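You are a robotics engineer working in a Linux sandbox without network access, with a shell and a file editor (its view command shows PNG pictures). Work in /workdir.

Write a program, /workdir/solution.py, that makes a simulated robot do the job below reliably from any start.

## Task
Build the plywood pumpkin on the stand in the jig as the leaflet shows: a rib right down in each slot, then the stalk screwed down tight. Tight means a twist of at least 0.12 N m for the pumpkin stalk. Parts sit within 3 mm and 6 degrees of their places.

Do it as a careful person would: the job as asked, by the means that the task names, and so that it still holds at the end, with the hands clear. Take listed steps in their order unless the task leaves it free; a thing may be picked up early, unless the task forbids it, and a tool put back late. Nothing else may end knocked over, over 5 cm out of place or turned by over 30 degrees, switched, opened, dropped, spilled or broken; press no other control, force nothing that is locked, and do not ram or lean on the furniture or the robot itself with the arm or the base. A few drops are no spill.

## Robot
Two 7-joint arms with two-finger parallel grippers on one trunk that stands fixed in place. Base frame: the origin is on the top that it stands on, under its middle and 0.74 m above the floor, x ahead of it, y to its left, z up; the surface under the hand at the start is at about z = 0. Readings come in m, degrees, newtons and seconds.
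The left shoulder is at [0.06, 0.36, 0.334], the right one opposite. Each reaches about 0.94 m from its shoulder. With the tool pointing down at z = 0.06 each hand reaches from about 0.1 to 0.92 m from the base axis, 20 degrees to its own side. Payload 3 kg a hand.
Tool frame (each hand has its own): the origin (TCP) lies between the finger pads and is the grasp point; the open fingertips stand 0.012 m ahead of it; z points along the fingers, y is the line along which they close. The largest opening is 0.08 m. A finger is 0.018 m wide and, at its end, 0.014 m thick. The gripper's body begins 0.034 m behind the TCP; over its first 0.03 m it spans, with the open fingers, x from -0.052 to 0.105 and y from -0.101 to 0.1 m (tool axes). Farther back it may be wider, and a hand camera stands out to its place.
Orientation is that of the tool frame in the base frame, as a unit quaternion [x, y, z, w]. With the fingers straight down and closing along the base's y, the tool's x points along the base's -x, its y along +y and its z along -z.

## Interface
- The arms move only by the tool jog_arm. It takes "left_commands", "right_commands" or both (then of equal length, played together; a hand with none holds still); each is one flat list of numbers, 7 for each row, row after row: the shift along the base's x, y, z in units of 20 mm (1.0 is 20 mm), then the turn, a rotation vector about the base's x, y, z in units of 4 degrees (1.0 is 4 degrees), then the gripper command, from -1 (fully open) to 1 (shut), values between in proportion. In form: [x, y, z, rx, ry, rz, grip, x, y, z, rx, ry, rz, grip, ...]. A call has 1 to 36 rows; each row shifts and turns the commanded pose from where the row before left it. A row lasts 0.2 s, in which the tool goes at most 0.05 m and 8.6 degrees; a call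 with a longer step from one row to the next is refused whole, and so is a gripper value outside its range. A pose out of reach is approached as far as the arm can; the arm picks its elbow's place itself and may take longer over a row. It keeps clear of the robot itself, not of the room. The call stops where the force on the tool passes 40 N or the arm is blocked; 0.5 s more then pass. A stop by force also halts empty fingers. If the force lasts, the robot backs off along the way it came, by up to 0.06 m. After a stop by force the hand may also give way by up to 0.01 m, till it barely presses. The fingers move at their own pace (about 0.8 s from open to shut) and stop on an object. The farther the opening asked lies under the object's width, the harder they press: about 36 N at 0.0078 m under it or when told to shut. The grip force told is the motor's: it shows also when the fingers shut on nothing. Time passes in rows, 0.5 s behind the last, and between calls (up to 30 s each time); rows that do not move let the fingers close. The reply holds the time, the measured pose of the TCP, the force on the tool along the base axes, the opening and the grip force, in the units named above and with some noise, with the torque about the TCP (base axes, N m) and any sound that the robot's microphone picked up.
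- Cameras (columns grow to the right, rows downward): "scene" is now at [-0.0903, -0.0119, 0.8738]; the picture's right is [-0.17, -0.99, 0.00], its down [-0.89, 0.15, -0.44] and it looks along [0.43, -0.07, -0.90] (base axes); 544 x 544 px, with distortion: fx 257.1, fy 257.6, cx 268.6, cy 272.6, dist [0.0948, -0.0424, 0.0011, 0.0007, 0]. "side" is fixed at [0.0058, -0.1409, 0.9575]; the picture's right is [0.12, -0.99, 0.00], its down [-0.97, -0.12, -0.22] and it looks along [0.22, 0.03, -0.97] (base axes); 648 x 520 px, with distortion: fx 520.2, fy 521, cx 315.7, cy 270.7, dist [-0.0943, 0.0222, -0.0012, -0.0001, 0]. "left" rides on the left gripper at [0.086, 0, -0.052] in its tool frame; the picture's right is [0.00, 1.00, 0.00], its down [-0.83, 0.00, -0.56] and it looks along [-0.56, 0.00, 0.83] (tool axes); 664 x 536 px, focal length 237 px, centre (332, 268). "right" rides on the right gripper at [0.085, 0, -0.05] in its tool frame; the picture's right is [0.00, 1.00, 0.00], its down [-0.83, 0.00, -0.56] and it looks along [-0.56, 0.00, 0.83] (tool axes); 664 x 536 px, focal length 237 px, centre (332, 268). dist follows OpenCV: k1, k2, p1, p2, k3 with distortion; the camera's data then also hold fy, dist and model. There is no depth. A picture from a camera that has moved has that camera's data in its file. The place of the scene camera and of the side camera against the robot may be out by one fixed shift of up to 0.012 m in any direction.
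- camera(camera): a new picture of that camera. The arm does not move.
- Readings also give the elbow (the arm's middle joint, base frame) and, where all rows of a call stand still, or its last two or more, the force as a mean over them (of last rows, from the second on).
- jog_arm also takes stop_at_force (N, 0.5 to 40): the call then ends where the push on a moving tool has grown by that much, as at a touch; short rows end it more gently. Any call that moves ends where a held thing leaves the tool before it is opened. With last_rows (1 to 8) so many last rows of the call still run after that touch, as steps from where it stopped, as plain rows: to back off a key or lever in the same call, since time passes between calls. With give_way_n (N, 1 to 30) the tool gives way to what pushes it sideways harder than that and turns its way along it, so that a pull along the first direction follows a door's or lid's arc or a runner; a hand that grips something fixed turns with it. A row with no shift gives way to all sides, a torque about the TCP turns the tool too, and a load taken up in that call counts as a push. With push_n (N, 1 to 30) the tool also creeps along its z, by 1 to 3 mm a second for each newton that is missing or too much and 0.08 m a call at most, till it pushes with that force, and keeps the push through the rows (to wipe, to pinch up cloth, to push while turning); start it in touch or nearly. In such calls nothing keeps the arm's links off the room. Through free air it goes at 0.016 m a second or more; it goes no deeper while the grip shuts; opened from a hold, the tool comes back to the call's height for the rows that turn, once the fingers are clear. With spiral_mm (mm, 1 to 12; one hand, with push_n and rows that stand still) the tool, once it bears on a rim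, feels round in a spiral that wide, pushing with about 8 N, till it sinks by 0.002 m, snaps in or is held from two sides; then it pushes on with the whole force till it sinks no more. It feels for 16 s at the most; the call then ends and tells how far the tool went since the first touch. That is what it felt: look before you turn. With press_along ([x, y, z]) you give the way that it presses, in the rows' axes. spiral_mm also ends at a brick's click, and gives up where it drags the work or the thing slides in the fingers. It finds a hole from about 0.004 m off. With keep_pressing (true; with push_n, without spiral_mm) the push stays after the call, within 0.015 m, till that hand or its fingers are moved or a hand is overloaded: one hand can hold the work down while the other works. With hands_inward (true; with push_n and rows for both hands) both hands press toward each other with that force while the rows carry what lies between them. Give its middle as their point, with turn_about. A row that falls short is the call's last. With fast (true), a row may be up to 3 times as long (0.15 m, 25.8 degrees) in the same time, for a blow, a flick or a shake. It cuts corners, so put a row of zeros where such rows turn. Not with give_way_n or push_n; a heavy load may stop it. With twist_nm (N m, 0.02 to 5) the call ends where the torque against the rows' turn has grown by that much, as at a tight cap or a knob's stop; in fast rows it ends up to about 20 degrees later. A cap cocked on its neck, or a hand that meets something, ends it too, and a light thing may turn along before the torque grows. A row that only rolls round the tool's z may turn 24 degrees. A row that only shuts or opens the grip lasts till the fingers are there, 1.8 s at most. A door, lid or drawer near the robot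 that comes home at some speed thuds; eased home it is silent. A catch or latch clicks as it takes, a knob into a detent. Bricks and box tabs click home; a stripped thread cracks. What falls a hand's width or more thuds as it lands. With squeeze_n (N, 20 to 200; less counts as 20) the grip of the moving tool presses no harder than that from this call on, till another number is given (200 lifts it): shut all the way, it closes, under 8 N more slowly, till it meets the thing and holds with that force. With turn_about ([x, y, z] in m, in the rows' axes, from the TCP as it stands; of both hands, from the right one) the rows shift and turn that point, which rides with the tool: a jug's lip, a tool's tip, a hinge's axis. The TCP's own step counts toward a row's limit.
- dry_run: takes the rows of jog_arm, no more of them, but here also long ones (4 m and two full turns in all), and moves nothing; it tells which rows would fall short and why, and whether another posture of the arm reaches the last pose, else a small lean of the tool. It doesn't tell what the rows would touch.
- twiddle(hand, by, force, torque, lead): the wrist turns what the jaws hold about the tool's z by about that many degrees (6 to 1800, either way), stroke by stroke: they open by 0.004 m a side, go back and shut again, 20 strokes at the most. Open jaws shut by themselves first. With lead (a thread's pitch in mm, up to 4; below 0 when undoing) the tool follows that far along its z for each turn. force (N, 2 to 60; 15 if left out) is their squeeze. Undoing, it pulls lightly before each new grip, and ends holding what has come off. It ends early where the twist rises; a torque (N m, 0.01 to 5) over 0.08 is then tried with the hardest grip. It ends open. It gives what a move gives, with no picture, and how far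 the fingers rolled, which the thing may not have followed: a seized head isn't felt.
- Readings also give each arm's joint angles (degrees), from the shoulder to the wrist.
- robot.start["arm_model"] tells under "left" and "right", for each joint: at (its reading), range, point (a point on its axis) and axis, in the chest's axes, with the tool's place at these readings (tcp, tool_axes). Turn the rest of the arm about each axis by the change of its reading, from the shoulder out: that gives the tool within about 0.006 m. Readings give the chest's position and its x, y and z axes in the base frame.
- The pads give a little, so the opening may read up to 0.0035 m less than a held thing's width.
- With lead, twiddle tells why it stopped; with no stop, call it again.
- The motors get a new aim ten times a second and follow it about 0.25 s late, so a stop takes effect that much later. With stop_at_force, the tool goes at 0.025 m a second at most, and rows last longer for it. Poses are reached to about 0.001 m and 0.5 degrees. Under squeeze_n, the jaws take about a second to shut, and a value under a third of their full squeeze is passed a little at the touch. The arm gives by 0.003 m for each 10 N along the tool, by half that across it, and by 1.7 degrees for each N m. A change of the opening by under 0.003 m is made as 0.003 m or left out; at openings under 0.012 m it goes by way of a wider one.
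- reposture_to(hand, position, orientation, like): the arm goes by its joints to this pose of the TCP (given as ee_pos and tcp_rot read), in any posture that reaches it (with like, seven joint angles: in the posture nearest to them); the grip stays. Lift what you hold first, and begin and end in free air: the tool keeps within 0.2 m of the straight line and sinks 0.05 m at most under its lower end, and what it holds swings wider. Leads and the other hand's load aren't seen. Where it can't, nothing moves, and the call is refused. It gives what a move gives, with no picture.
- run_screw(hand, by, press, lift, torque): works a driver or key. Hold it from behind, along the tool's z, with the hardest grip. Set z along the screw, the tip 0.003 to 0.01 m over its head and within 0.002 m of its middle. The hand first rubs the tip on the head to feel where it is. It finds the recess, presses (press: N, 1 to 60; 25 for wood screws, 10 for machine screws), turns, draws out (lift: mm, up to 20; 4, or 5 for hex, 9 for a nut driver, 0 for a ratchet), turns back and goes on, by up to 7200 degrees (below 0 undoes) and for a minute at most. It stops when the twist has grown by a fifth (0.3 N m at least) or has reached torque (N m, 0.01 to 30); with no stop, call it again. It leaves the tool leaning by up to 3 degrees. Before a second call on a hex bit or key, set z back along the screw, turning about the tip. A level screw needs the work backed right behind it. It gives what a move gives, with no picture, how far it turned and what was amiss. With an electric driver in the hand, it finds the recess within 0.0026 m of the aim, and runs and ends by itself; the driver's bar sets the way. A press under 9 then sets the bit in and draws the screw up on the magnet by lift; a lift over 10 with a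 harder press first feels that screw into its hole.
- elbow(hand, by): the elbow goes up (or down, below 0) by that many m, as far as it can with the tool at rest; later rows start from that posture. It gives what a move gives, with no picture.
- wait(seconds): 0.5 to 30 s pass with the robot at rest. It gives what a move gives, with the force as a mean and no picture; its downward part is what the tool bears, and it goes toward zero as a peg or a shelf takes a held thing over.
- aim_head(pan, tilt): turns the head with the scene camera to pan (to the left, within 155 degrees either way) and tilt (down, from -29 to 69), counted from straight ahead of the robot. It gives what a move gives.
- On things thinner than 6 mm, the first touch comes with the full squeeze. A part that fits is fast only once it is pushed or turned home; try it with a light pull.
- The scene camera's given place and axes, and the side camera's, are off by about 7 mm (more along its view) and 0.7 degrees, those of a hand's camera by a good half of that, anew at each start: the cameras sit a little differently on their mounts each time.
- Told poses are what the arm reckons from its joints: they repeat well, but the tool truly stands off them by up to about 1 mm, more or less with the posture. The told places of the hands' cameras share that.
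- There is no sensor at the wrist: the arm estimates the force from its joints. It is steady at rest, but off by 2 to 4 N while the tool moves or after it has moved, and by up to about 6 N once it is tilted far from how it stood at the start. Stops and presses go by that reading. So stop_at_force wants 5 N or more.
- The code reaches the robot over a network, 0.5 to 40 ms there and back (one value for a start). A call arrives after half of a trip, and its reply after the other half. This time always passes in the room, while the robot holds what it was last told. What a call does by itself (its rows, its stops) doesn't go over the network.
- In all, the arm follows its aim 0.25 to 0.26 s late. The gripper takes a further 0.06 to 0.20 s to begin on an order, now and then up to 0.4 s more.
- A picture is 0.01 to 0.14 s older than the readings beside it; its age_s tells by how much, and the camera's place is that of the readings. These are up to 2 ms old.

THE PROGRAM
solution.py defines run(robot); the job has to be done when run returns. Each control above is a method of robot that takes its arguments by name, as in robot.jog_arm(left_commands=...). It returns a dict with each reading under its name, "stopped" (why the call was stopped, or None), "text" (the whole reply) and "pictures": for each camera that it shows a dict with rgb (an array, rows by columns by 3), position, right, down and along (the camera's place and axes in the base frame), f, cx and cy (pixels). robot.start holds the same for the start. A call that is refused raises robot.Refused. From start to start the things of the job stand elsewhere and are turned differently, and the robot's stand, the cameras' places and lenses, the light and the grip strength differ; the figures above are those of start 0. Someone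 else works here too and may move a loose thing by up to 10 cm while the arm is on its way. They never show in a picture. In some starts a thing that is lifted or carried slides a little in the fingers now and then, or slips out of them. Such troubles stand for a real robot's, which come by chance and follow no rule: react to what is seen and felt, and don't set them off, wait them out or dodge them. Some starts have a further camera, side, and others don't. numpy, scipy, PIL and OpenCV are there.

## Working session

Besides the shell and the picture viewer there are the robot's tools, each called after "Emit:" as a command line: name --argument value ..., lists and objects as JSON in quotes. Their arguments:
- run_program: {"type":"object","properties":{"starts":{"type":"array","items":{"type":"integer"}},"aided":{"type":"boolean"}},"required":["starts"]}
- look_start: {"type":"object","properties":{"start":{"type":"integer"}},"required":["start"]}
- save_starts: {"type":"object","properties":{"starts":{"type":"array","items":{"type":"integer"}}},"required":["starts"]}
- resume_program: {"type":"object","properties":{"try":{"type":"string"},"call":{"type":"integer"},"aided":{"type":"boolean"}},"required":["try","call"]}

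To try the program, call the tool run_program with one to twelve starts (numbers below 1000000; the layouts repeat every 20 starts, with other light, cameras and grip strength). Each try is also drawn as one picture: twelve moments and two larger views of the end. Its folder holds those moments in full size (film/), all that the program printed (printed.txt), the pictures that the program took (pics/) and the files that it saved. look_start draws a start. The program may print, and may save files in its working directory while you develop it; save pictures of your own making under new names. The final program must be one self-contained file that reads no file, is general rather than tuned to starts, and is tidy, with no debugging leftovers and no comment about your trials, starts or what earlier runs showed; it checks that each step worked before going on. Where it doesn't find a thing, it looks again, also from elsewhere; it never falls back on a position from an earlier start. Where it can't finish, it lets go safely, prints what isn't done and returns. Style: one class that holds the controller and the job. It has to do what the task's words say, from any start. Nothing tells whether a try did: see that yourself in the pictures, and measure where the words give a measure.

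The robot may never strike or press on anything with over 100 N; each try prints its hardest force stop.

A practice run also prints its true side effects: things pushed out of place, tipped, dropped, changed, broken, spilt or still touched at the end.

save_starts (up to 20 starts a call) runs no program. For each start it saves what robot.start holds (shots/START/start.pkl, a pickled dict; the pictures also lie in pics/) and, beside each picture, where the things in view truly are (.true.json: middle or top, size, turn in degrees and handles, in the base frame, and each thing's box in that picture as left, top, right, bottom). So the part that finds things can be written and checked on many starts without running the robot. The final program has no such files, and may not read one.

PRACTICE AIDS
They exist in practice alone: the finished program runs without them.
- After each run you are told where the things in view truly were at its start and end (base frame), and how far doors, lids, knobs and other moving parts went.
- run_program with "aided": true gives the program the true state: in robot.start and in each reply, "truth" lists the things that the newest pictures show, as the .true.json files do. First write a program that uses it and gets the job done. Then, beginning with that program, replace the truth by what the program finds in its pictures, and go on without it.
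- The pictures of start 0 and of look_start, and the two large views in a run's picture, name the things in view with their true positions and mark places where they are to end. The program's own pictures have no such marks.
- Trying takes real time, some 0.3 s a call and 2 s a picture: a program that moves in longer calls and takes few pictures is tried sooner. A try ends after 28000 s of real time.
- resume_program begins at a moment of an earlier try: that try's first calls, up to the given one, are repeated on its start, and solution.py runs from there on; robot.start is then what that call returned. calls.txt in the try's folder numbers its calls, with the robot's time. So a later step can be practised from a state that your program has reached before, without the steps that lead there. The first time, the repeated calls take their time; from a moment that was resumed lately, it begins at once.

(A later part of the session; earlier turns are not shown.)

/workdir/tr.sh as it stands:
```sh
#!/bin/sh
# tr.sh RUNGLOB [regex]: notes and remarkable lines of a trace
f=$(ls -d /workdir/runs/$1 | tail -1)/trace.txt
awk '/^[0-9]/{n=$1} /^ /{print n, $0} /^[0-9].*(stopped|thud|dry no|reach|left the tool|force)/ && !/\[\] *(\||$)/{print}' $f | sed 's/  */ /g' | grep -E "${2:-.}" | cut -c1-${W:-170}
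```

```bash
cd /workdir; sed -n 1,400p vis.py
```

```text
"""Builds the plywood pumpkin: six ribs into the stand, then the stalk screwed down tight."""
from functools import cache
from itertools import product
from types import SimpleNamespace as Record

import cv2
import numpy as np
from scipy.linalg import block_diag
from scipy.spatial import cKDTree
from scipy.spatial.transform import Rotation

MM = 0.001
DEG = np.pi / 180
UP = np.array([0.0, 0.0, 1.0])


# ---------------------------------------------------------------- poses (4 x 4 matrices)

def pose_of(position=(0, 0, 0), rotation=np.eye(3)):
    pose = np.eye(4)
    pose[:3, :3] = rotation
    pose[:3, 3] = position
    return pose


def poses_of(positions, rotation_vectors):
    poses = np.tile(np.eye(4), (len(positions), 1, 1))
    poses[:, :3, :3], poses[:, :3, 3] = Rotation.from_rotvec(rotation_vectors).as_matrix(), positions
    return poses


def turn(axis, degrees):
    return Rotation.from_rotvec(np.asarray(axis, float) * degrees * DEG).as_matrix()


def spin(degrees):
    return pose_of(rotation=turn(UP, degrees))


def shifted(pose, by):
    return pose_of(pose[:3, 3] + by, pose[:3, :3])


def inverse(pose):
    return pose_of(-pose[:3, 3] @ pose[:3, :3], pose[:3, :3].T)


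def apply(pose, points):
    return np.asarray(points) @ pose[:3, :3].T + pose[:3, 3]


def apply_each(poses, points):
    return points @ poses[:, :3, :3].transpose(0, 2, 1) + poses[:, None, :3, 3]


def nudged(pose, step):
    """The pose after a shift and a turn (six numbers) in its own axes."""
    return pose @ pose_of(step[:3], Rotation.from_rotvec(step[3:]).as_matrix())


def offset(start, end):
    """The six numbers that nudge start onto end."""
    change = inverse(start) @ end
    return np.r_[change[:3, 3], Rotation.from_matrix(change[:3, :3]).as_rotvec()]


def heading(vector):
    return np.arctan2(vector[1], vector[0]) / DEG


def wrap(degrees, period=360):
    return (degrees + period / 2) % period - period / 2


def belief(shift_mm, turn_degrees, pivot=(0, 0, 0)):
    """The inverse covariance of a pose whose pivot may shift, and which may turn, by so much in its own axes."""
    lever = np.eye(6)
    lever[:3, 3:] = np.cross(np.eye(3), np.asarray(pivot, float)).T
    lever /= np.r_[np.broadcast_to(shift_mm, 3) * MM, np.broadcast_to(turn_degrees, 3) * DEG][:, None]
    return lever.T @ lever


# ---------------------------------------------------------------- shapes (outlines in mm)

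def prism(rings, low, high, edges=('top', 'bottom', 'sides'), frame=np.eye(4), pitch=2.0):
    """An outline (anticlockwise, holes clockwise) drawn out along z, with samples of the named edges.

    A sample holds a point, the edge's direction and the normals of the two faces that meet there.
    """
    rings = [np.asarray(ring, float) for ring in rings]
    corner, size, cell = rings[0].min(0) - 4, np.ptp(rings[0], axis=0) + 8, 0.25
    filled = np.zeros(np.ceil(size[::-1] / cell).astype(int) + 1, np.uint8)
    cv2.fillPoly(filled, [np.round((ring - corner) / cell * 16).astype(np.int32) for ring in rings], 1, shift=4)
    depth = cv2.distanceTransform(filled, cv2.DIST_L2, 5) - cv2.distanceTransform(1 - filled, cv2.DIST_L2, 5)
    samples = []
    for ring in rings:
        for before, start, end in zip(np.roll(ring, 1, 0), ring, np.roll(ring, -1, 0)):
            length = np.linalg.norm(end - start)
            along = np.r_[(end - start) / length, 0]
            arriving = np.r_[(start - before) / np.linalg.norm(start - before), 0]
            side = np.cross(along, UP)
            count = max(1, round(length / pitch))
            for part in (np.arange(count) + 0.5) / count:
                point = start + part * (end - start)
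                samples += [([*point, z], along, side, face) for name, z, face
                            in (('top', high, UP), ('bottom', low, -UP)) if name in edges]
            count = max(3, round((high - low) / pitch)) if 'sides' in edges else 0
            for part in (np.arange(count) + 1) / (count + 1):
                samples.append(([*start, low + part * (high - low)], UP, np.cross(arriving, UP), side))
    samples = np.array(samples).reshape(-1, 4, 3) @ frame[:3, :3].T
    samples[:, 0] = samples[:, 0] * MM + frame[:3, 3]
    corners = np.array([apply(frame, np.c_[rings[0], np.full(len(rings[0]), z)] * MM) for z in (low, high)])
    return Record(samples=samples, corners=corners, to_local=inverse(frame), depth=depth * cell * MM, cell=cell * MM,
                  low=np.r_[corner, low] * MM, high=np.r_[corner + size, high] * MM)


def circle(radius, count=36, phase=0.0):
    angles = (np.arange(count) * 360 / count + phase) * DEG
    return radius * np.c_[np.cos(angles), np.sin(angles)]


def box(x0, x1, y0, y1):
    return np.array([[x0, y0], [x1, y0], [x1, y1], [x0, y1]], float)


def turned(outline, degrees):
    return np.asarray(outline) @ turn(UP, degrees)[:2, :2].T


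def depth_inside(solid, points):
    """How deep points, given in the solid's axes, lie inside its outline."""
    cells = np.rint((points[..., :2] - solid.low[:2]) / solid.cell).astype(int)
    rows, columns = solid.depth.shape
    return solid.depth[cells[..., 1].clip(0, rows - 1), cells[..., 0].clip(0, columns - 1)]


def hidden_by(solid, pose, points, eye, slack=0.35 * MM):
    """Which of the points the solid hides from the eye."""
    to_local = solid.to_local @ inverse(pose)
    start = apply(to_local, points)
    ray = apply(to_local, eye) - start
    ray[np.abs(ray) < 1e-9] = 1e-9
    a, b = (solid.low + [0, 0, slack] - start) / ray, (solid.high - [0, 0, slack] - start) / ray
    enter, leave = np.minimum(a, b).max(1).clip(0), np.maximum(a, b).min(1).clip(None, 1)
    hidden = leave > enter
    parts = enter[hidden, None] + (leave - enter)[hidden, None] * np.linspace(0, 1, 24)
    way = start[hidden, None] + parts[..., None] * ray[hidden, None]
    hidden[hidden] = (depth_inside(solid, way) > slack).any(1)
    return hidden


SLOT_HEADINGS = np.arange(30, 360, 60)
BASE_TOP, HUB_TOP, STUD_TOP = 21.3, 117.7, 127.0


def stand_shape():
    """The square base with its slots, the post, the notched hub and the stud."""
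    slots = [turned(box(33.8, 55.2, -4.25, 4.25)[::-1], angle) for angle in SLOT_HEADINGS]
    arc = np.linspace(9.1, 50.9, 6) * DEG
    sector = np.r_[[[11.6, -4.25], [11.6, 4.25]], 26.9 * np.c_[np.cos(arc), np.sin(arc)]]
    return [prism([box(-65.9, 65.9, -65.9, 65.9)] + slots, 0, BASE_TOP, ['top']),
            prism([circle(7.5)], BASE_TOP, 103.8, []),
            prism([np.vstack([turned(sector, angle) for angle in SLOT_HEADINGS])], 103.8, HUB_TOP),
            prism([circle(3.05, 16)], HUB_TOP, STUD_TOP - 1, ['sides'])]


# A rib's axes are those of its slot: x outward from the stand's middle, z up from the table.
RIB_OUTLINE = np.array([
    [12.3, 105.3], [14.2, 104.1], [42.2, 103.0], [46.6, 101.9], [51.0, 99.2], [55.1, 94.4], [58.2, 88.2],
    [60.2, 80.6], [61.0, 71.7], [60.1, 62.1], [57.5, 53.4], [53.9, 47.2], [49.2, 42.8], [44.2, 40.7],
    [38.4, 40.1], [27.8, 37.2], [27.8, 22.0], [34.5, 22.0], [34.5, 10.8], [35.5, 9.6], [53.5, 9.6],
    [54.5, 10.8], [54.5, 22.0], [61.8, 22.0], [66.4, 23.8], [69.8, 26.3], [71.5, 29.1], [77.1, 35.6],
    [81.1, 42.9], [84.3, 51.6], [86.3, 61.6], [87.2, 72.9], [86.5, 84.3], [84.7, 93.2], [82.3, 101.0],
    [78.8, 108.2], [74.6, 114.3], [69.6, 119.1], [63.8, 122.5], [57.9, 124.0], [51.9, 124.5], [46.1, 124.0],
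    [41.5, 123.4], [30.6, 117.2], [12.3, 117.1]])
RIB_PLANE = pose_of(rotation=turn([1, 0, 0], 90))
RIB = [prism([RIB_OUTLINE], -3.97, 3.97, frame=RIB_PLANE)]
SLIM_RIB = prism([RIB_OUTLINE], -3.7, 3.7, [], RIB_PLANE)  # for drawing, which adds half a pixel all round
SLOTTED_RIB = RIB + [prism([box(15, 80, -25, 25)], 0, 20.5, [])]
TENON, RIB_MIDDLE, TONGUE = np.array([[44.5, 0, 15], [60, 0, 72], [18, 0, 110]]) * MM
STAND = stand_shape()
STALK = [prism([circle(25.05)], 0, 2.8, ['top', 'bottom']),
         prism([circle(15.0, 6, 3.5)], 7.9, 8.9, ['bottom']),
         prism([circle(12.0, 6)], 2.8, 14.0, []),
         prism([circle(12.0, 6)], 14.0, 38.3, ['sides']),
         prism([circle(11.55, 6, -3.5)], 38.3, 41.7, ['top'])]


LEAFLET_FACE = pose_of([0, 0, 4 * MM], turn([0, 1, 0], -60))
LEAFLET = [prism([box(0, 300, -210, 210)], -4, 0, ['top'], LEAFLET_FACE, pitch=8),
           prism([[[4, 0], [193, 0], [151, 255]]], -208, 208, [], RIB_PLANE)]


def finger(side, opening):
    """The room that one finger takes, in the tool's axes."""
    outline = np.array([[-1, 15], [-1, -14], [10, -45], [44, -45], [19, -3], [17, 15]], float)
    outline = (outline + [opening / MM / 2, 0]) * [side, 1]
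    return prism([outline], -12, 12, (), pose_of(rotation=np.array([[0, 0, 1], [1, 0, 0], [0, 1, 0.0]])))


# ---------------------------------------------------------------- pictures

def white_of(picture):
    """The log colour of the gripper's grey body, which fills the lowest rows of a hand camera's picture."""
    return np.log(np.median(picture['rgb'][-14:, 100:-100], (0, 1)) + 8.0)


def ramp(values, low, high):
    return ((values - low) / (high - low)).clip(0, 1).astype(np.float32)


def place_of(picture):
    axes = np.stack([picture['right'], picture['down'], picture['along']], 1)
    return pose_of(picture['position'], Rotation.from_matrix(axes).as_matrix())


def make_view(picture, arm, told, tool, opening):
    """A hand camera's picture, cut off above the gripper's body, with maps of the colours that matter."""
    rgb = cv2.GaussianBlur(np.asarray(picture['rgb'][:445], np.float32), (0, 0), 0.6)
    red, green, blue = np.moveaxis(np.log(cv2.GaussianBlur(rgb, (0, 0), 0.6) + 8) - arm.white, 2, 0)
    orange = ramp(red - green, 0.38, 0.52)
    view = Record(rgb=rgb, arm=arm, told=told, error=np.zeros(6), f=picture['f'],
                  centre=np.array([picture['cx'], picture['cy']], float), tool=tool,
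                  hand=Record(shape=[finger(1, opening), finger(-1, opening)], pose=tool),
                  light=green.astype(np.float32), orange=orange, wood=ramp(red - green, 0.0, 0.08) * (1 - orange),
                  olive=ramp(green - blue, 0.2, 0.3) * ramp(green - red, -0.03, 0.03),
                  table=ramp(2 * green - red - blue, 0.1, 0.18) * ramp(green - red, 0, 0.06)
                  * ramp(green - blue, 0.32, 0.24))
    view.clear = 1 - outline_of(view, camera_of(view), [view.hand])
    view.clear[[0, -1]] = view.clear[:, [0, -1]] = 0
    return view


def camera_of(view):
    return nudged(nudged(view.told, view.arm.mount), view.error)


def draw_solid(mask, corners):
    """Fills in a solid, given the pixels of the corners of its two faces."""
    low, high = np.rint(corners.clip(-2000, 2000) * 8).astype(np.int32)
    cv2.fillPoly(mask, [low], 1, shift=3)
    for face in np.stack([low, high, np.roll(high, 1, 0), np.roll(low, 1, 0)], 1):
        cv2.fillConvexPoly(mask, face, 1, shift=3)
    return cv2.fillPoly(mask, [high], 1, shift=3)


def outline_of(view, camera, things):
    """A map that is 1 where the things stand in the picture."""
    covered = np.zeros(view.rgb.shape[:2], np.uint8)
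    for thing in things:
        for solid in thing.shape:
            corners = apply(thing.pose, solid.corners)
            if ((corners - camera[:3, 3]) @ camera[:3, 2]).min() > 0.005:
                draw_solid(covered, project(view, camera, corners))
    return covered.astype(np.float32)


def project(view, camera, points):
    local = (points - camera[:3, 3]) @ camera[:3, :3]
    return local[..., :2] / local[..., 2:].clip(1e-3) * view.f + view.centre


def in_picture(view, pixels, margin=4):
    rows, columns = view.rgb.shape[:2]
    return ((pixels > margin) & (pixels < [columns - 1 - margin, rows - 1 - margin])).all(-1)


def read(image, pixels):
    """The image's values at pixels (an array of any shape, columns and rows last)."""
    flat = np.asarray(pixels, np.float32).reshape(-1, 2)
    padded = np.resize(flat, (len(flat) // 512 + 1, 512, 2))
    values = cv2.remap(image, padded, None, cv2.INTER_LINEAR, borderMode=cv2.BORDER_REPLICATE)
    return values.reshape(-1, *image.shape[2:])[:len(flat)].reshape(*pixels.shape[:-1], *image.shape[2:])


def visible(points, eye, things):
    seen = np.ones(len(points), bool)
    for thing in things:
        for solid in thing.shape:
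            seen[seen] = ~hidden_by(solid, thing.pose, points[seen], eye)
    return seen


def visible_edges(view, camera, thing, others):
    """The thing's edge samples that the view shows, and which of them lie on its silhouette."""
    samples = np.concatenate([solid.samples for solid in thing.shape])
    sight = apply(inverse(thing.pose), camera[:3, 3]) - samples[:, 0]
    sight /= np.linalg.norm(sight, axis=1, keepdims=True)
    first, second = (samples[:, 2] * sight).sum(1), (samples[:, 3] * sight).sum(1)
    sharp = (samples[:, 2] * samples[:, 3]).sum(1) < 0.87
    silhouette = (first > 0) != (second > 0)
    convex = (np.cross(samples[:, 2], samples[:, 3]) * samples[:, 1]).sum(1) > 0
    convex |= np.abs((samples[:, 2] * samples[:, 3]).sum(1)) < 1e-6
    keep = (silhouette & convex) | (sharp & (first > 0.2) & (second > 0.2))
    keep &= np.abs((samples[:, 1] * sight).sum(1)) < 0.97
    keep &= in_picture(view, project(view, camera, apply(thing.pose, samples[:, 0])))
    keep[keep] = visible(apply(thing.pose, samples[keep, 0]), camera[:3, 3], [thing, view.hand] + others)
    return samples[keep], silhouette[keep]


def find_edges(view, camera, thing, others, reach):
    """For each visible edge sample, the likeliest edge in the picture across it, within reach pixels."""
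    samples, silhouette = visible_edges(view, camera, thing, others)
    if not len(samples):
        return None
    pixels, ahead, beside = (project(view, camera, apply(thing.pose, samples[:, 0] + step * 1e-4))
                             for step in (0, samples[:, 1], samples[:, 2] + samples[:, 3]))
    along = ahead - pixels
    spacing = np.linalg.norm(along, axis=1) * 20
    along /= np.linalg.norm(along, axis=1, keepdims=True)
    across = along[:, ::-1] * [1, -1]
    across *= np.where((across * (beside - pixels)).sum(1) < 0, -1, 1)[:, None]
    steps = np.arange(-reach - 1.5, reach + 1.6, 0.5)
    line = pixels[:, None] + steps[:, None] * across[:, None]
    profile = sum(read(view.rgb, line + shift * along[:, None]) for shift in (-1, 0, 1)) / 3
    change = profile[:, 2:] - profile[:, :-2]
    level = profile.mean((1, 2))[:, None] + 20
    strength = np.linalg.norm(change + 1.5 * (change - change.mean(2, keepdims=True)), axis=2) / level
    steps = steps[2:-2]
    before, middle, after = strength[:, :-2], strength[:, 1:-1], strength[:, 2:]
    merit = np.minimum(middle, 0.15 + 0.3 * middle) * np.exp(-0.5 * (steps / (0.7 * reach)) ** 2)
    best = np.where((middle >= before) & (middle > after), merit, 0).argmax(1)
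    before, middle, after = (values[np.arange(len(best)), best] for values in (before, middle, after))
    found = (middle >= before) & (middle > after) & (middle > 0.05)
    distance = steps[best] + 0.25 * (before - after) / np.minimum(before - 2 * middle + after, -1e-9) * found
    share = np.minimum(spacing / 2, 1) * np.where(silhouette, 1, 0.5)
    return Record(points=samples[:, 0], across=across, pixels=pixels + distance[:, None] * across, share=share,
                  weight=found * share * np.minimum(middle / 0.25, 1), found=found, miss=-distance,
                  crosswise=silhouette & (np.abs(samples[:, 1, 1]) > 0.99))


def edge_equations(view, camera, thing, edges):
    """The edges' misses in pixels, and how they change with a nudge of the thing and of the camera."""
    local = apply(inverse(camera) @ thing.pose, edges.points)
    miss = ((local[:, :2] / local[:, 2:] * view.f + view.centre - edges.pixels) * edges.across).sum(1)
    slope = np.c_[edges.across, -(edges.across * local[:, :2]).sum(1) / local[:, 2]] * view.f / local[:, 2:]
    own = slope @ (camera[:3, :3].T @ thing.pose[:3, :3])
    return miss, np.c_[own, np.cross(edges.points, own)], -np.c_[slope, np.cross(local, slope)]


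def make_thing(shape, pose, shift_mm, turn_degrees, pivot=(0, 0, 0)):
    """A part that is expected at a pose, give or take a shift of its pivot and a turn about it."""
    return Record(shape=shape, pose=pose, expected=pose, belief=belief(shift_mm, turn_degrees, pivot),
                  match=0.0, seen=0.0, edges=[])


def match_of(thing):
    return thing.match if thing else 0.0


def fit(views, things, others=(), reaches=(4, 3, 2), calibrate=False):
    """Moves the things till their edges meet those in the pictures.

    Leaves in each thing's .match the share of its visible edges that were found where they should be.
    With calibrate, the camera's mount and each view's own small error are fitted too.
    """
    count = len(things)
    beliefs = [thing.belief for thing in things]
    beliefs += [belief(5, 0.5)] + [belief(0.25, 0.04)] * len(views) if calibrate else []
    found = []
    for reach in reaches:
        found = [(v, t, find_edges(view, camera_of(view), thing,
                                   [other for other in [*things, *others] if other is not thing], reach))
                 for v, view in enumerate(views) for t, thing in enumerate(things)]
        found = [entry for entry in found if entry[2]]
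        for scale in np.array([0.5, 0.3, 0.2, 0.2]) * reach:
            state = [offset(thing.expected, thing.pose) for thing in things]
            state += [views[0].arm.mount] + [view.error for view in views] if calibrate else []
            normal = block_diag(*beliefs)
            pull = normal @ np.concatenate(state)
            for v, t, edges in found:
                edges.miss, by_thing, by_camera = edge_equations(views[v], camera_of(views[v]), things[t], edges)
                weight = edges.weight / (1 + (edges.miss / scale) ** 2) ** 2 / (scale + 0.3) ** 2
                blocks = np.array([t, count, count + 1 + v] if calibrate else [t])
                index = (blocks[:, None] * 6 + np.arange(6)).ravel()
                slopes = np.c_[by_thing, by_camera, by_camera][:, :len(index)]
                normal[np.ix_(index, index)] += slopes.T @ (slopes * weight[:, None])
                pull[index] += slopes.T @ (weight * edges.miss)
            step = -np.linalg.solve(normal, pull).reshape(-1, 6)
            for thing, change in zip(things, step):
                thing.pose = nudged(thing.pose, change)
            if calibrate:
                views[0].arm.mount = views[0].arm.mount + step[count]
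                for view, change in zip(views, step[count + 1:]):
                    view.error = view.error + change
    for t, thing in enumerate(things):
        thing.edges = [edges for _, index, edges in found if index == t]
        thing.seen = sum(edges.share.sum() for edges in thing.edges)
        met = sum(edges.share[edges.found & (np.abs(edges.miss) < 0.8)].sum() for edges in thing.edges)
        thing.match = met / (thing.seen + 5)


# ---------------------------------------------------------------- free space

CELL = 2 * MM


def table_grid(middle, half, height, cell=CELL):
    xs, ys = (np.arange(m - half, m + half, cell) for m in middle[:2])
    return np.stack([*np.meshgrid(xs, ys, indexing='ij'), np.full((len(xs), len(ys)), height)], -1)
```

```bash
cd /workdir; sed -n 400,780p vis.py
```

```text
    return np.stack([*np.meshgrid(xs, ys, indexing='ij'), np.full((len(xs), len(ys)), height)], -1)


ROOM_CELL, TALLEST, UNSEEN = 0.01, 0.28, 9.0
ROOM = table_grid([0.35, 0], 0.75, 0, ROOM_CELL)


def carve(heights, view):
    """Lowers the map of how high things may stand, wherever the view shows bare table behind."""
    camera = camera_of(view)
    bare = cv2.erode(cv2.blur(view.table, (3, 3)) * view.clear, np.ones((3, 3), np.uint8))
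    for level in np.r_[0:0.06:0.01, 0.06:0.27:0.015]:
        points = ROOM + level * UP
        free = (read(bare, project(view, camera, points)) > 0.6) & ((points - camera[:3, 3]) @ camera[:3, 2] > 0.02)
        heights[free] = np.minimum(heights[free], level)


def room_cells(points):
    return np.rint((points - ROOM[0, 0])[..., :2] / ROOM_CELL).astype(np.int32).clip(0, min(ROOM.shape[:2]) - 1)


def height_at(heights, points):
    cells = room_cells(points)
    return heights[cells[..., 0], cells[..., 1]]


def footprints(things):
    """A map of the room that is 1 under the things and just round them."""
    covered = np.zeros(ROOM.shape[:2], np.uint8)
    for thing in things:
        corners = np.vstack([apply(thing.pose, solid.corners.reshape(-1, 3)) for solid in thing.shape])
        cv2.fillConvexPoly(covered, cv2.convexHull(room_cells(corners)[:, ::-1].copy()), 1)
    return cv2.dilate(covered, np.ones((5, 5), np.uint8))


def fenced(heights, things, columns):
    """The map to plan by: no entries for what is known by its shape, a little margin, and walls round the table."""
    seen = (heights == 0).astype(np.uint8)
    heights = cv2.dilate(np.minimum(heights, TALLEST) * (1 - footprints(things)), np.ones((3, 3), np.uint8))
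    for column in columns:
        near = np.linalg.norm((ROOM - column)[..., :2], axis=2) < 0.16
        heights[near], seen[near] = 0, 1
    table = cv2.fillConvexPoly(np.zeros_like(seen), cv2.convexHull(cv2.findNonZero(seen)), 1)
    return np.where(cv2.erode(table, np.ones((3, 3), np.uint8)) > 0, heights, UNSEEN)


def table_width(heights, side):
    """How far the bare table was seen to go to the left (1) or right (-1), ahead of the robot."""
    ahead = (ROOM[:, 0, 0] > 0.15) & (ROOM[:, 0, 0] < 0.5)
    return np.median((side * ROOM[..., 1] * (heights == 0)).max(1)[ahead])


def table_depth(heights):
    """How far ahead the bare table was seen to go."""
    return np.sort((ROOM[..., 0] * (heights == 0)).max(0))[-8]


def clearance(points, things, enough=0.02):
    """How far each set of points stays from the things, if less than enough."""
    gaps = np.full(points.shape[:-1], enough)
    low, high = points.reshape(-1, 3).min(0, initial=9), points.reshape(-1, 3).max(0, initial=-9)
    for thing in things:
        for solid in thing.shape:
            corners = apply(thing.pose, solid.corners)
            if (corners.min((0, 1)) > high + enough).any() or (corners.max((0, 1)) < low - enough).any():
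                continue
            local = apply(solid.to_local @ inverse(thing.pose), points)
            beyond = np.maximum(solid.low - local, local - solid.high)
            near = beyond.max(-1) < enough
            across = np.linalg.norm(beyond[near][:, :2].clip(0), axis=1) - depth_inside(solid, local[near])
            gaps[near] = np.minimum(gaps[near], np.maximum(across, beyond[near][:, 2]))
    return gaps.min(-1)


# ---------------------------------------------------------------- finding the parts

def colour_at(views, colour, points):
    """How well the views that show the points agree that they have that colour (a map for each view)."""
    total = count = 0
    for view, image in zip(views, colour):
        pixels = project(view, camera_of(view), points)
        shown = read(view.clear, pixels)
        total, count = total + shown * read(image, pixels), count + shown
    return total / np.maximum(count, min(len(views), 2))


def peaks(score, count, radius):
    """The indices of the highest local maxima, at least radius cells apart."""
    score = score.copy()
    for _ in range(count):
        index = np.unravel_index(score.argmax(), score.shape)
        yield index
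        cv2.circle(score, (int(index[1]), int(index[0])), radius, float(score.min()), -1)


def best_turn(scores):
    """Of (angle, map) pairs, the best value in each cell and the angle that gave it."""
    best = angles = None
    for angle, score in scores:
        if best is None:
            best, angles = score, np.full(score.shape, float(angle))
        angles[score > best] = angle
        best = np.maximum(best, score)
    return best, angles


def correlate(image, points, weights):
    """The weighted sum of the image at the points (m), laid out round each of its cells."""
    cells = np.rint(np.asarray(points) / CELL).astype(int)
    half = np.abs(cells).max()
    kernel = np.zeros((2 * half + 1,) * 2, np.float32)
    np.add.at(kernel, tuple((cells + half).T), weights)
    return cv2.filter2D(image, -1, kernel, borderType=cv2.BORDER_CONSTANT)


def find_stand(view, middle, half):
    """The empty stand in one view: a wooden square with six dark slots. None if it is not there."""
    grid = table_grid(middle, half, BASE_TOP * MM)
    light, wood = (colour_at([view], [image], grid) for image in (view.light, view.wood + view.orange))
    dark = cv2.morphologyEx(light, cv2.MORPH_BLACKHAT, np.ones((9, 9), np.uint8)).clip(0, 0.8) / 0.8 * wood
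    dark, wood = cv2.GaussianBlur(dark, (0, 0), 0.7), cv2.GaussianBlur(wood, (0, 0), 1.5)
    slots = np.vstack([turned([[r, 0] for r in range(37, 54, 2)], angle) for angle in SLOT_HEADINGS]) * MM
    corners = box(-1, 1, -1, 1) * MM

    def score(angle):
        total = correlate(dark, turned(slots, angle), 1) - correlate(dark, turned(slots, angle + 30), 1)
        square = correlate(wood, turned(corners * 58, angle), 1) - correlate(wood, turned(corners * 78, angle), 1)
        return total / len(slots) + square / 8

    best, angles = best_turn((angle, score(angle)) for angle in range(-90, 90, 3))
    stands = []
    for index, angle in product(peaks(best, 3, 10), (0, 60, -60)):
        pose = pose_of(grid[index] * [1, 1, 0], turn(UP, angles[index] + angle))
        stands.append(make_thing(STAND, pose, 6, [0.5, 0.5, 4]))
        fit([view], stands[-1:], reaches=(4, 3, 2, 2))
    stand = max(stands, key=match_of)
    return stand if stand.match > 0.55 and stand.seen > 60 else None


def inner_points(solid, pitch, margin):
    """Points spread over the middle plane of a solid."""
    low, high = solid.low, solid.high
    grid = np.stack(np.meshgrid(*(np.arange(low[i], high[i], pitch) for i in (0, 1)), (low[2] + high[2]) / 2), -1)
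    return apply(inverse(solid.to_local), grid[depth_inside(solid, grid) > margin])


RIB_POINTS = inner_points(RIB[0], 6 * MM, 2 * MM)


def colour_share(views, thing, points, colour, others=()):
    """The share of a thing's points that have its colour, wherever nothing else stands before them."""
    points, values = apply(thing.pose, points), [np.zeros(3)]
    for view in views:
        camera = camera_of(view)
        pixels = project(view, camera, points)
        shown = in_picture(view, pixels) & visible(points, camera[:3, 3], [view.hand, *others])
        values.append(read(getattr(view, colour), pixels[shown]))
    return float(np.concatenate(values).mean())


def find_standing_ribs(views, middle, half, others):
    """The ribs that stand upright in slots."""
    heights = RIB_POINTS[:, 2].round(4)
    layers = [(colour_at(views, [view.orange for view in views], table_grid(middle, half, height)),
               RIB_POINTS[heights == height, :2] - [0.06, 0]) for height in np.unique(heights[heights > 0.025])[::2]]
    count = sum(len(points) for _, points in layers)

    def score(angle):
        return sum(correlate(image, turned(np.r_[points, points + [0, 0.012], points - [0, 0.012]], angle),
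                             np.repeat([1, -0.3, -0.3], len(points))) for image, points in layers) / count

    best, angles = best_turn((angle, score(angle)) for angle in range(0, 360, 6))
    grid, ribs = table_grid(middle, half, 0), []
    for index in peaks(best, 10, 18):
        pose = pose_of(grid[index], turn(UP, angles[index])) @ pose_of([-0.06, 0, 0])
        ribs.append(make_thing(SLOTTED_RIB, pose, [5, 5, 0.5], [1, 1, 5], TENON))
        fit(views, ribs[-1:], others, reaches=(6, 4, 3))
    ribs = [rib for rib in ribs if colour_share(views, rib, RIB_POINTS[heights > 0.025], 'orange', others) > 0.8]
    fit(views, ribs, others, reaches=(3, 2))
    return [rib for rib in ribs if rib.match > 0.55]


def overlap(view, camera, solid, pose, evidence):
    """The sum of the evidence over the pixels that a solid would cover."""
    corners = project(view, camera, apply(pose, solid.corners))
    x0, y0 = np.maximum(corners.min((0, 1)), 0).astype(int)
    x1, y1 = np.maximum(corners.max((0, 1)) + 2, 0).astype(int)
    patch = evidence[y0:y1, x0:x1]
    return patch[draw_solid(np.zeros(patch.shape, np.uint8), corners - [x0, y0]) > 0].sum() if patch.size else 0.0


def climb(score, poses, pivot, shift_mm, turn_degrees, rounds=10, count=100, keep=16):
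    """A random search that starts from the poses and narrows in; gives the best few, the very best first."""
    random, pivot, poses = np.random.default_rng(0), pose_of(pivot), np.array(poses)
    spread = np.r_[np.broadcast_to(shift_mm, 3) * MM, np.broadcast_to(turn_degrees, 3) * DEG]
    values = np.array(score(poses))
    for width, kept in zip(np.geomspace(1, 0.2, rounds), np.geomspace(keep, keep / 8 + 1, rounds)):
        best = np.argsort(-values)[:round(kept)]
        poses, values = poses[best], values[best]
        for _ in range(max(1, count // len(poses))):
            steps = random.normal(size=(len(poses), 6)) * spread * width
            tried = poses @ pivot @ poses_of(steps[:, :3], steps[:, 3:]) @ inverse(pivot)
            reached = np.array(score(tried))
            poses[reached > values], values = tried[reached > values], np.maximum(values, reached)
    return list(poses[np.argsort(-values)])


def find_leaflet(views, middle, others):
    """The leaflet that faces the robot from behind the middle: a board with a light border. None if there is none."""
    rim = LEAFLET[0].samples[::2]
    inner, outer = rim[:, 0] - 0.004 * rim[:, 2], rim[:, 0] + 0.008 * rim[:, 2]
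    maps = [(view, camera_of(view), cv2.GaussianBlur(view.light - view.table, (0, 0), 1.5)) for view in views]

    def score(poses):
        total = 0
        for view, camera, image in maps:
            within, beyond = (project(view, camera, apply_each(poses, points)) for points in (inner, outer))
            total += ((read(image, within) - read(image, beyond)) * read(view.clear, within)).clip(-1, 1).mean(1)
        return total

    starts = [pose_of(place, turn(UP, yaw)) for yaw in range(-18, 19, 6)
              for place in table_grid(middle + [0.2, 0, 0], 0.2, 0, 0.01).reshape(-1, 3)]
    leaflet = make_thing(LEAFLET, climb(score, starts, [0, 0, 0], [4, 10, 0], [0, 0, 2], count=400, keep=40)[0],
                         [8, 8, 1], [0.3, 1, 3])
    fit(views, [leaflet], others, reaches=(6, 4, 3, 2))
    return leaflet if leaflet.match > 0.5 else None


def ends_met(rib):
    """The share of the short edges across a rib's thickness that are where they should be."""
    misses = np.concatenate([[9]] + [np.where(e.found, np.abs(e.miss), 9)[e.crosswise] for e in rib.edges])
    return (misses < 1.2).mean()


def stray_orange(view, others):
    """Above zero where orange shows that no known rib explains, below zero where no rib can be."""
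    camera = camera_of(view)
    ribs = outline_of(view, camera, [other for other in others if other.shape[0] is RIB[0]])
    orange = view.orange * (1 - cv2.dilate(ribs, np.ones((5, 5), np.uint8)))
    return (orange - (1 - view.orange) * (1 - 0.8 * outline_of(view, camera, others))) * view.clear


def orange_spots(views, middle, half, others, heights):
    """The middles of the biggest lumps of stray orange in what was free space."""
    maps = [cv2.dilate(stray_orange(view, others), np.ones((3, 3), np.uint8)) for view in views]
    grid = table_grid(middle, half, 0, 0.005)
    points = grid + np.arange(0.005, 0.16, 0.01)[:, None, None, None] * UP
    values = np.array([read(image, project(view, camera_of(view), points)) for view, image in zip(views, maps)])
    lump = ((values > 0.5).sum(0) >= 2) & (values.min(0) > -0.5) & (points[..., 2] > height_at(heights, grid) - 0.01)
    lump[lump] = clearance(points[lump][:, None], others) > 0
    weights = ((values > 0.5).sum(0) ** 3 * lump).astype(np.float32)
    density = cv2.GaussianBlur(weights.sum(0), (0, 0), 5)
    for index in peaks(density, 3, 22):
        near = weights * (np.linalg.norm(grid - grid[index], axis=2) < 0.085)
        if (near > 0).sum() > 20:
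            yield (points * near[..., None]).sum((0, 1, 2)) / near.sum()


def rib_score(views, others):
    """A function that tells for many poses of a rib at once how much stray orange each would explain."""
    maps = [(view, camera_of(view), cv2.GaussianBlur(stray_orange(view, others), (0, 0), 1.5)) for view in views]

    def score(poses):
        points, total = apply_each(poses, RIB_POINTS), 0
        for view, camera, image in maps:
            sight = points.mean(1) - camera[:3, 3]
            distance = np.linalg.norm(sight, axis=1)
            facing = np.abs((sight * poses[:, :3, 1]).sum(1) / distance).clip(0, 1)
            total += read(image, project(view, camera, points)).mean(1) * (facing + 0.3 * np.sqrt(1 - facing ** 2))
        return total + points[..., 2].min(1).clip(None, 0) / 0.01

    return score


RIB_CENTRE = RIB_POINTS.mean(0)
RIB_TURNS = np.array([pose_of(rotation=turn(UP, a) @ turn([1, 0, 0], b) @ turn([0, 1, 0], c)) @ pose_of(-RIB_CENTRE)
                      for b in range(-90, 91, 15) for c in range(0, 360, 15)
                      for a in np.linspace(0, 360, int(24 * np.cos(b * DEG)) + 1, endpoint=False)])


def laid_flat(pose):
    """The rib's pose with one face on the table."""
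    level = Rotation.align_vectors([UP], [pose[:3, 1] * np.sign(pose[2, 1])])[0].as_matrix() @ pose[:3, :3]
    return pose_of([*apply(pose, RIB_CENTRE)[:2], 4 * MM], level) @ pose_of(-RIB_CENTRE)


def fit_rib(views, poses, others, shift_mm, turn_degrees, reaches=(5, 4, 3, 2, 2)):
    """The best fit of a rib from any of the poses. None if the views do not bear it out."""
    ribs = []
    for pose in poses:
        rib = make_thing(RIB, pose, shift_mm, turn_degrees, RIB_CENTRE)
        fit(views, [rib], others, reaches)
        if apply(rib.pose, RIB_POINTS)[:, 2].max() < 0.011:
            rib = make_thing(RIB, laid_flat(rib.pose), [3, 0.3, 3], [0.2, 3, 0.2], RIB_CENTRE)
            fit(views, [rib], others, reaches)
        rib.merit = rib.match + colour_share(views, rib, RIB_POINTS, 'orange', others) / 2
        ribs.append(rib)
    rib = max(ribs, key=lambda thing: thing.merit)
    return rib if rib.match > 0.5 and rib.merit > 0.85 else None


def find_loose_rib(views, middle, others):
    """A rib that lies, leans or stands near the middle in any way at all."""
    score = rib_score(views, others)
    starts = np.concatenate([pose_of(middle * [1, 1, part]) @ RIB_TURNS for part in (0.4, 0.8, 1.2)])
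    poses = []
    for pose in climb(score, starts, RIB_CENTRE, 6, 9, rounds=12, count=4000, keep=400):
        if all(np.abs(apply(pose, RIB_POINTS) - apply(other, RIB_POINTS)).max() > 0.012 for other in poses):
            poses.append(pose)
    return fit_rib(views, poses[:4], others, 5, 6)


def find_held_rib(view, tool, expected, others):
    """A rib that has slid in its plane between another hand's fingers, from a view of its face."""
    pivot = apply(inverse(expected), tool[:3, 3]) * [1, 0, 1]
    starts = [expected @ pose_of(pivot, turn([0, 1, 0], angle)) @ pose_of(-point)
              for point in inner_points(RIB[0], 5 * MM, -3.5 * MM) for angle in range(0, 360, 6)]
    poses = climb(rib_score([view], others), starts, RIB_CENTRE, [3, 0, 3], [0, 4, 0], count=400, keep=24)
    return fit_rib([view], poses, others, [4, 1, 4], [1, 4, 1])


def ring(radius, height, count):
    return np.c_[circle(radius, count), np.full(count, height)] * MM


DISC_POINTS = ring(21, 4, 16)
PEG_POINTS = np.vstack([ring(7, height, 5) for height in (20, 27, 34, 40)])


def fit_stalk(views, pose, others, shift_mm, tilt_degrees, reaches=(5, 3, 2)):
    """Fits the stalk near a pose, trying every turn of its six-sided peg. None if it is not there."""
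    tilt = [*np.broadcast_to(tilt_degrees, 2), 15]
    tries = [make_thing(STALK, pose, shift_mm, tilt) for _ in range(3)]
    for stalk, angle in zip(tries, (0, 20, -20)):
        stalk.pose = pose @ spin(angle)
        fit(views, [stalk], others, reaches)
    stalk = max(tries, key=match_of)
    peg = Record(shape=STALK[1:], pose=stalk.pose)
    stalk.disc = colour_share(views, stalk, DISC_POINTS, 'olive', [peg, *others])
    stalk.peg = colour_share(views, stalk, PEG_POINTS, 'wood', [Record(shape=STALK[:1], pose=stalk.pose), *others])
    sunk = apply(stalk.pose, np.vstack([DISC_POINTS, PEG_POINTS]))[:, 2].min() < -0.004
    return stalk if stalk.match > 0.45 and stalk.disc > 0.4 and stalk.peg > 0.55 and not sunk else None


def stalk_score(views):
    """A function that tells how well poses of the stalk cover the stalk's colours in the views."""
    maps = [(view, camera_of(view), (2 * view.olive - 1) * (1 - view.wood) * view.clear,
             (view.wood - 0.7) * (1 - view.olive) * view.clear) for view in views]
    return lambda poses: [sum(overlap(view, camera, STALK[0], pose, disc) + overlap(view, camera, STALK[3], pose, peg)
                              for view, camera, disc, peg in maps) for pose in poses]


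LYING_STALK = pose_of([0, 0, 23.6 * MM], turn([0, 1, 0], 109))


def find_stalk(views, middle, half, others):
    """The stalk, standing or lying, on the table or on top of something. None if the views do not show it."""
    score, stalks, printed = stalk_score(views), [None], [other for other in others if other.shape is LEAFLET]
    for level in (0, 0.02, 0.12, 0.05, 0.085):
        grid = table_grid(middle, half, level)
        olive = np.maximum(*(colour_at(views, [view.olive for view in views], points)
                             * (clearance(points[..., None, :], printed, 0.1) > level / 2)
                             for points in (grid + 0.003 * UP, grid + 0.024 * UP)))
        olive = cv2.GaussianBlur(olive, (0, 0), 7)
        for place in (pose_of(grid[index]) for index in peaks(olive, 3, 25) if olive[index] > 0.04):
            standing = climb(score, [place], [0, 0, 0], [7, 7, 4 * (level > 0)], 0, rounds=6, count=16)[0]
            stalks.append(fit_stalk(views, standing, others, [4, 4, 4 if level else 0.5], 2 if level else 0.3))
            if match_of(stalks[-1]) < 0.7:
                starts = [place @ spin(angle) @ rest for angle in range(0, 360, 20)
                          for rest in (LYING_STALK, pose_of([0, 0, 0.02], turn([0, 1, 0], 30)))]
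                stalks += [fit_stalk(views, pose, others, 4, 8)
                           for pose in climb(score, starts, [0, 0, 0], 6, [12, 12, 0])[:2]]
            if max(map(match_of, stalks)) >= 0.7:
                return max(stalks, key=match_of)
    return max(stalks, key=match_of)
```

```bash
cd /workdir; cat tq.sh tr2.sh; ./tq.sh 034_start0 2>/dev/null | tail -30; grep -n -i "force" runs/034_start14/trace.txt | head; ls runs/034_start0 runs/034_start0/pics | tail -20
```

```text
#!/bin/sh
# tq.sh RUN from to : key notes only
W=${W:-160} ./tr.sh "$1" | grep -v "check\|stand \| racked\|dry no\|gap \|held \[(\[\|own view\|row .* the force on the tool changed\|survey\|carry\| via \|refused\| spot \|foot\|turned\|hold \[ 59. 0. 101.\] \[180. 0. 180" | awk -v a=${2:-0} -v b=${3:-9999} '$1>=a && $1<=b'
#!/bin/sh
# tr2.sh RUNGLOB from to : compact full trace
f=$(ls -d /workdir/runs/$1 | tail -1)/trace.txt
awk -v a=$2 -v b=$3 '/^[0-9]/{n=$1} n>=a && n<=b' $f | grep -v "cam$\|VIA\|^ *stand " | sed "s/  */ /g; s/pumpkin//; s/.stop_at_force./saf/; s/the force on the tool changed.*aske*//; s/\['hand', 'like', 'position', 'orientation'\]//; s/\[\] *//g; s/ t[0-9.]* \[/ [/; s/w0.0/w/; s/'push_n', 'spiral_mm', 'press_along'/SP/" | grep -E "${4:-.}" | cut -c1-${W:-150}
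98 DROP 1 12
101 LOST [0.425 0.013 0.115]
123 leaflet [-0. 0.3 0.1] [0. 0.1 0.1] 0.89
138 FOUND [435.5 60.1 93.3] [-178.6 85.2 -87.1] [0.434 0.126 0.03 ] 0.91 1.37
138 loose plans 38 [16.2 16.2 16.2 16.8]
143 plan right 16.2 hold [ 21. 0. 110.6] [ 0. 75. 0.] 0.024 lean 10 [52.5, 29.5, 1.4, 113.6, 11.4, 29.3, -47.7]
144 pre ('[-0.5 0.1 -0.4] [0. 0.2 0.2]', 0.92)
158 meet right [401. -50.1 171.4] [ 43.7 43.1 123. ] 21.8 taker [ 59. 0. 101.] [180. 0. -0.]
201 DROP 5 7
204 LOST [ 0.364 -0.078 0.115]
226 leaflet [-0.2 -0.5 -0.3] [-0. 0. 0.] 0.91
241 FOUND [ 365.4 -105.3 90.3] [ 0.5 84.4 90.6] [ 0.365 -0.029 0.04 ] 0.93 1.43
241 loose plans 14 [17.4 17.5 18.5 19.6]
247 plan left 17.4 hold [ 21. 0. 110.6] [ 0. -60. 180.] 0.024 lean 36 [56.1, 25.3, 2.0, 115.1, -19.5, 72.0, -20.3]
248 pre ('[-0.8 -0. -0. ] [ 0. 0.2 -0. ]', 0.94)
263 meet left [398.1 31. 166.4] [ -40.4 40.1 -118.9] 28.6 taker [ 59. 0. 101.] [180. -24. 180.]
280 TWISTED
293 NOT SEATED 90
404 firm 13 0.1
434 stalk at [ 169.2 -247.9 -0.2] [ 0. 0. -19.5] 0.9
445 plan left 10.0 hold [ 0. 0. 28.] [180. 0. -0.] 0.044 lean 0 [47.2, 39.0, 33.9, 110.3, -32.7, 40.7, 4.7]
446 stalk near ('[ 169.2 -247.4 0.3] [ 0.1 0. -22.6]', 0.89)
452 held stalk [ 0.2 0.1 27.8] [180. 0.2 -12.9] 0.85
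453 jogl t531.2 [ 168.8 -247.4 111.6] w0.023 F[-0.3, 0.7, -1.2] [] ['left hand out of reach, approached as far as the arm can: ro'] | stalk [1 1 8] z[0.083, 0.1
454 DROPSTALK 2 7
455 jogl t534.8 [ 339.4 -173.3 213.5] w0.031 F[0.2, -0.8, -0.1] [] ['heard: thud'] 
457 LOST stalk [ 0.339 -0.173 0.213]
474 stalk at [ 326.5 -194.1 21.7] [-0.3 0.2 28.2] 0.87
474 drag plans 25 [-76.5 -76.3 -76.3 -76. ]
45:92 jogr t104.7 [430.1  60.7 106.1] w0.0242 F[-0.4, -0.8, -0.8] ['stop_at_force'] [] | rib [10  0 39] z[0.009, 0.125] y90.0 t0
46:93 jogr t105.8 [430.1  60.3 100.8] w0.0242 F[-0.1, -1.2, -1.0] ['stop_at_force'] [] | rib [ 9  0 34] z[0.009, 0.125] y90.0 t0
60:102 jogr t114.3 [ 416.4 -104.9  117.7] w0.0081 F[-0.8, -0.3, 0.3] ['stop_at_force'] [] | rib [10  0 34] z[0.026, 0.142] y30.0 t0
61:103 jogr t117.9 [ 415.5 -105.   100.8] w0.0081 F[-0.7, -1.1, -0.1] ['stop_at_force'] ['row 15 : the force on the tool changed by as much as was ask'] | rib [10  0 34] z[0.009, 0.125] y30.0 t0
75:115 jogr t136.6 [365.9  61.  105.5] w0.0239 F[-1.3, -0.3, 0.1] ['stop_at_force'] [] | rib [10  1 39] z[0.009, 0.125] y90.0 t0
76:116 jogr t137.8 [366.   61.2 101.1] w0.0239 F[-0.6, -1.0, -0.7] ['stop_at_force'] [] | rib [10  1 34] z[0.009, 0.125] y90.0 t0
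90:125 jogr t145.2 [364.5 -75.3 118. ] w0.0081 F[0.1, -0.8, -0.2] ['stop_at_force'] [] | rib [11  1 34] z[0.026, 0.142] y90.0 t0
91:126 jogr t148.3 [364.5 -75.3 101. ] w0.0081 F[-0.2, -0.5, -0.3] ['stop_at_force'] ['row 13 : the force on the tool changed by as much as was ask'] | rib [10  1 34] z[0.009, 0.125] y90.0 t0
105:138 jogr t165.8 [300.5  60.6 105.8] w0.0239 F[-1.0, -1.2, -1.2] ['stop_at_force'] [] | rib [ 9  1 39] z[0.009, 0.125] y90.0 t0
106:139 jogr t166.9 [300.4  60.4 100.5] w0.0239 F[-1.1, -0.5, -1.2] ['stop_at_force'] [] | rib [ 9  0 34] z[0.009, 0.125] y90.0 t0
451_left.json
451_left.png
456_left.json
456_left.png
461_left.json
461_left.png
466_left.json
466_left.png
471_left.json
471_left.png
485_left.json
485_left.png
491_left.json
491_left.png
503_left.json
503_left.png
509_left.json
509_left.png
514_left.json
514_left.png
```

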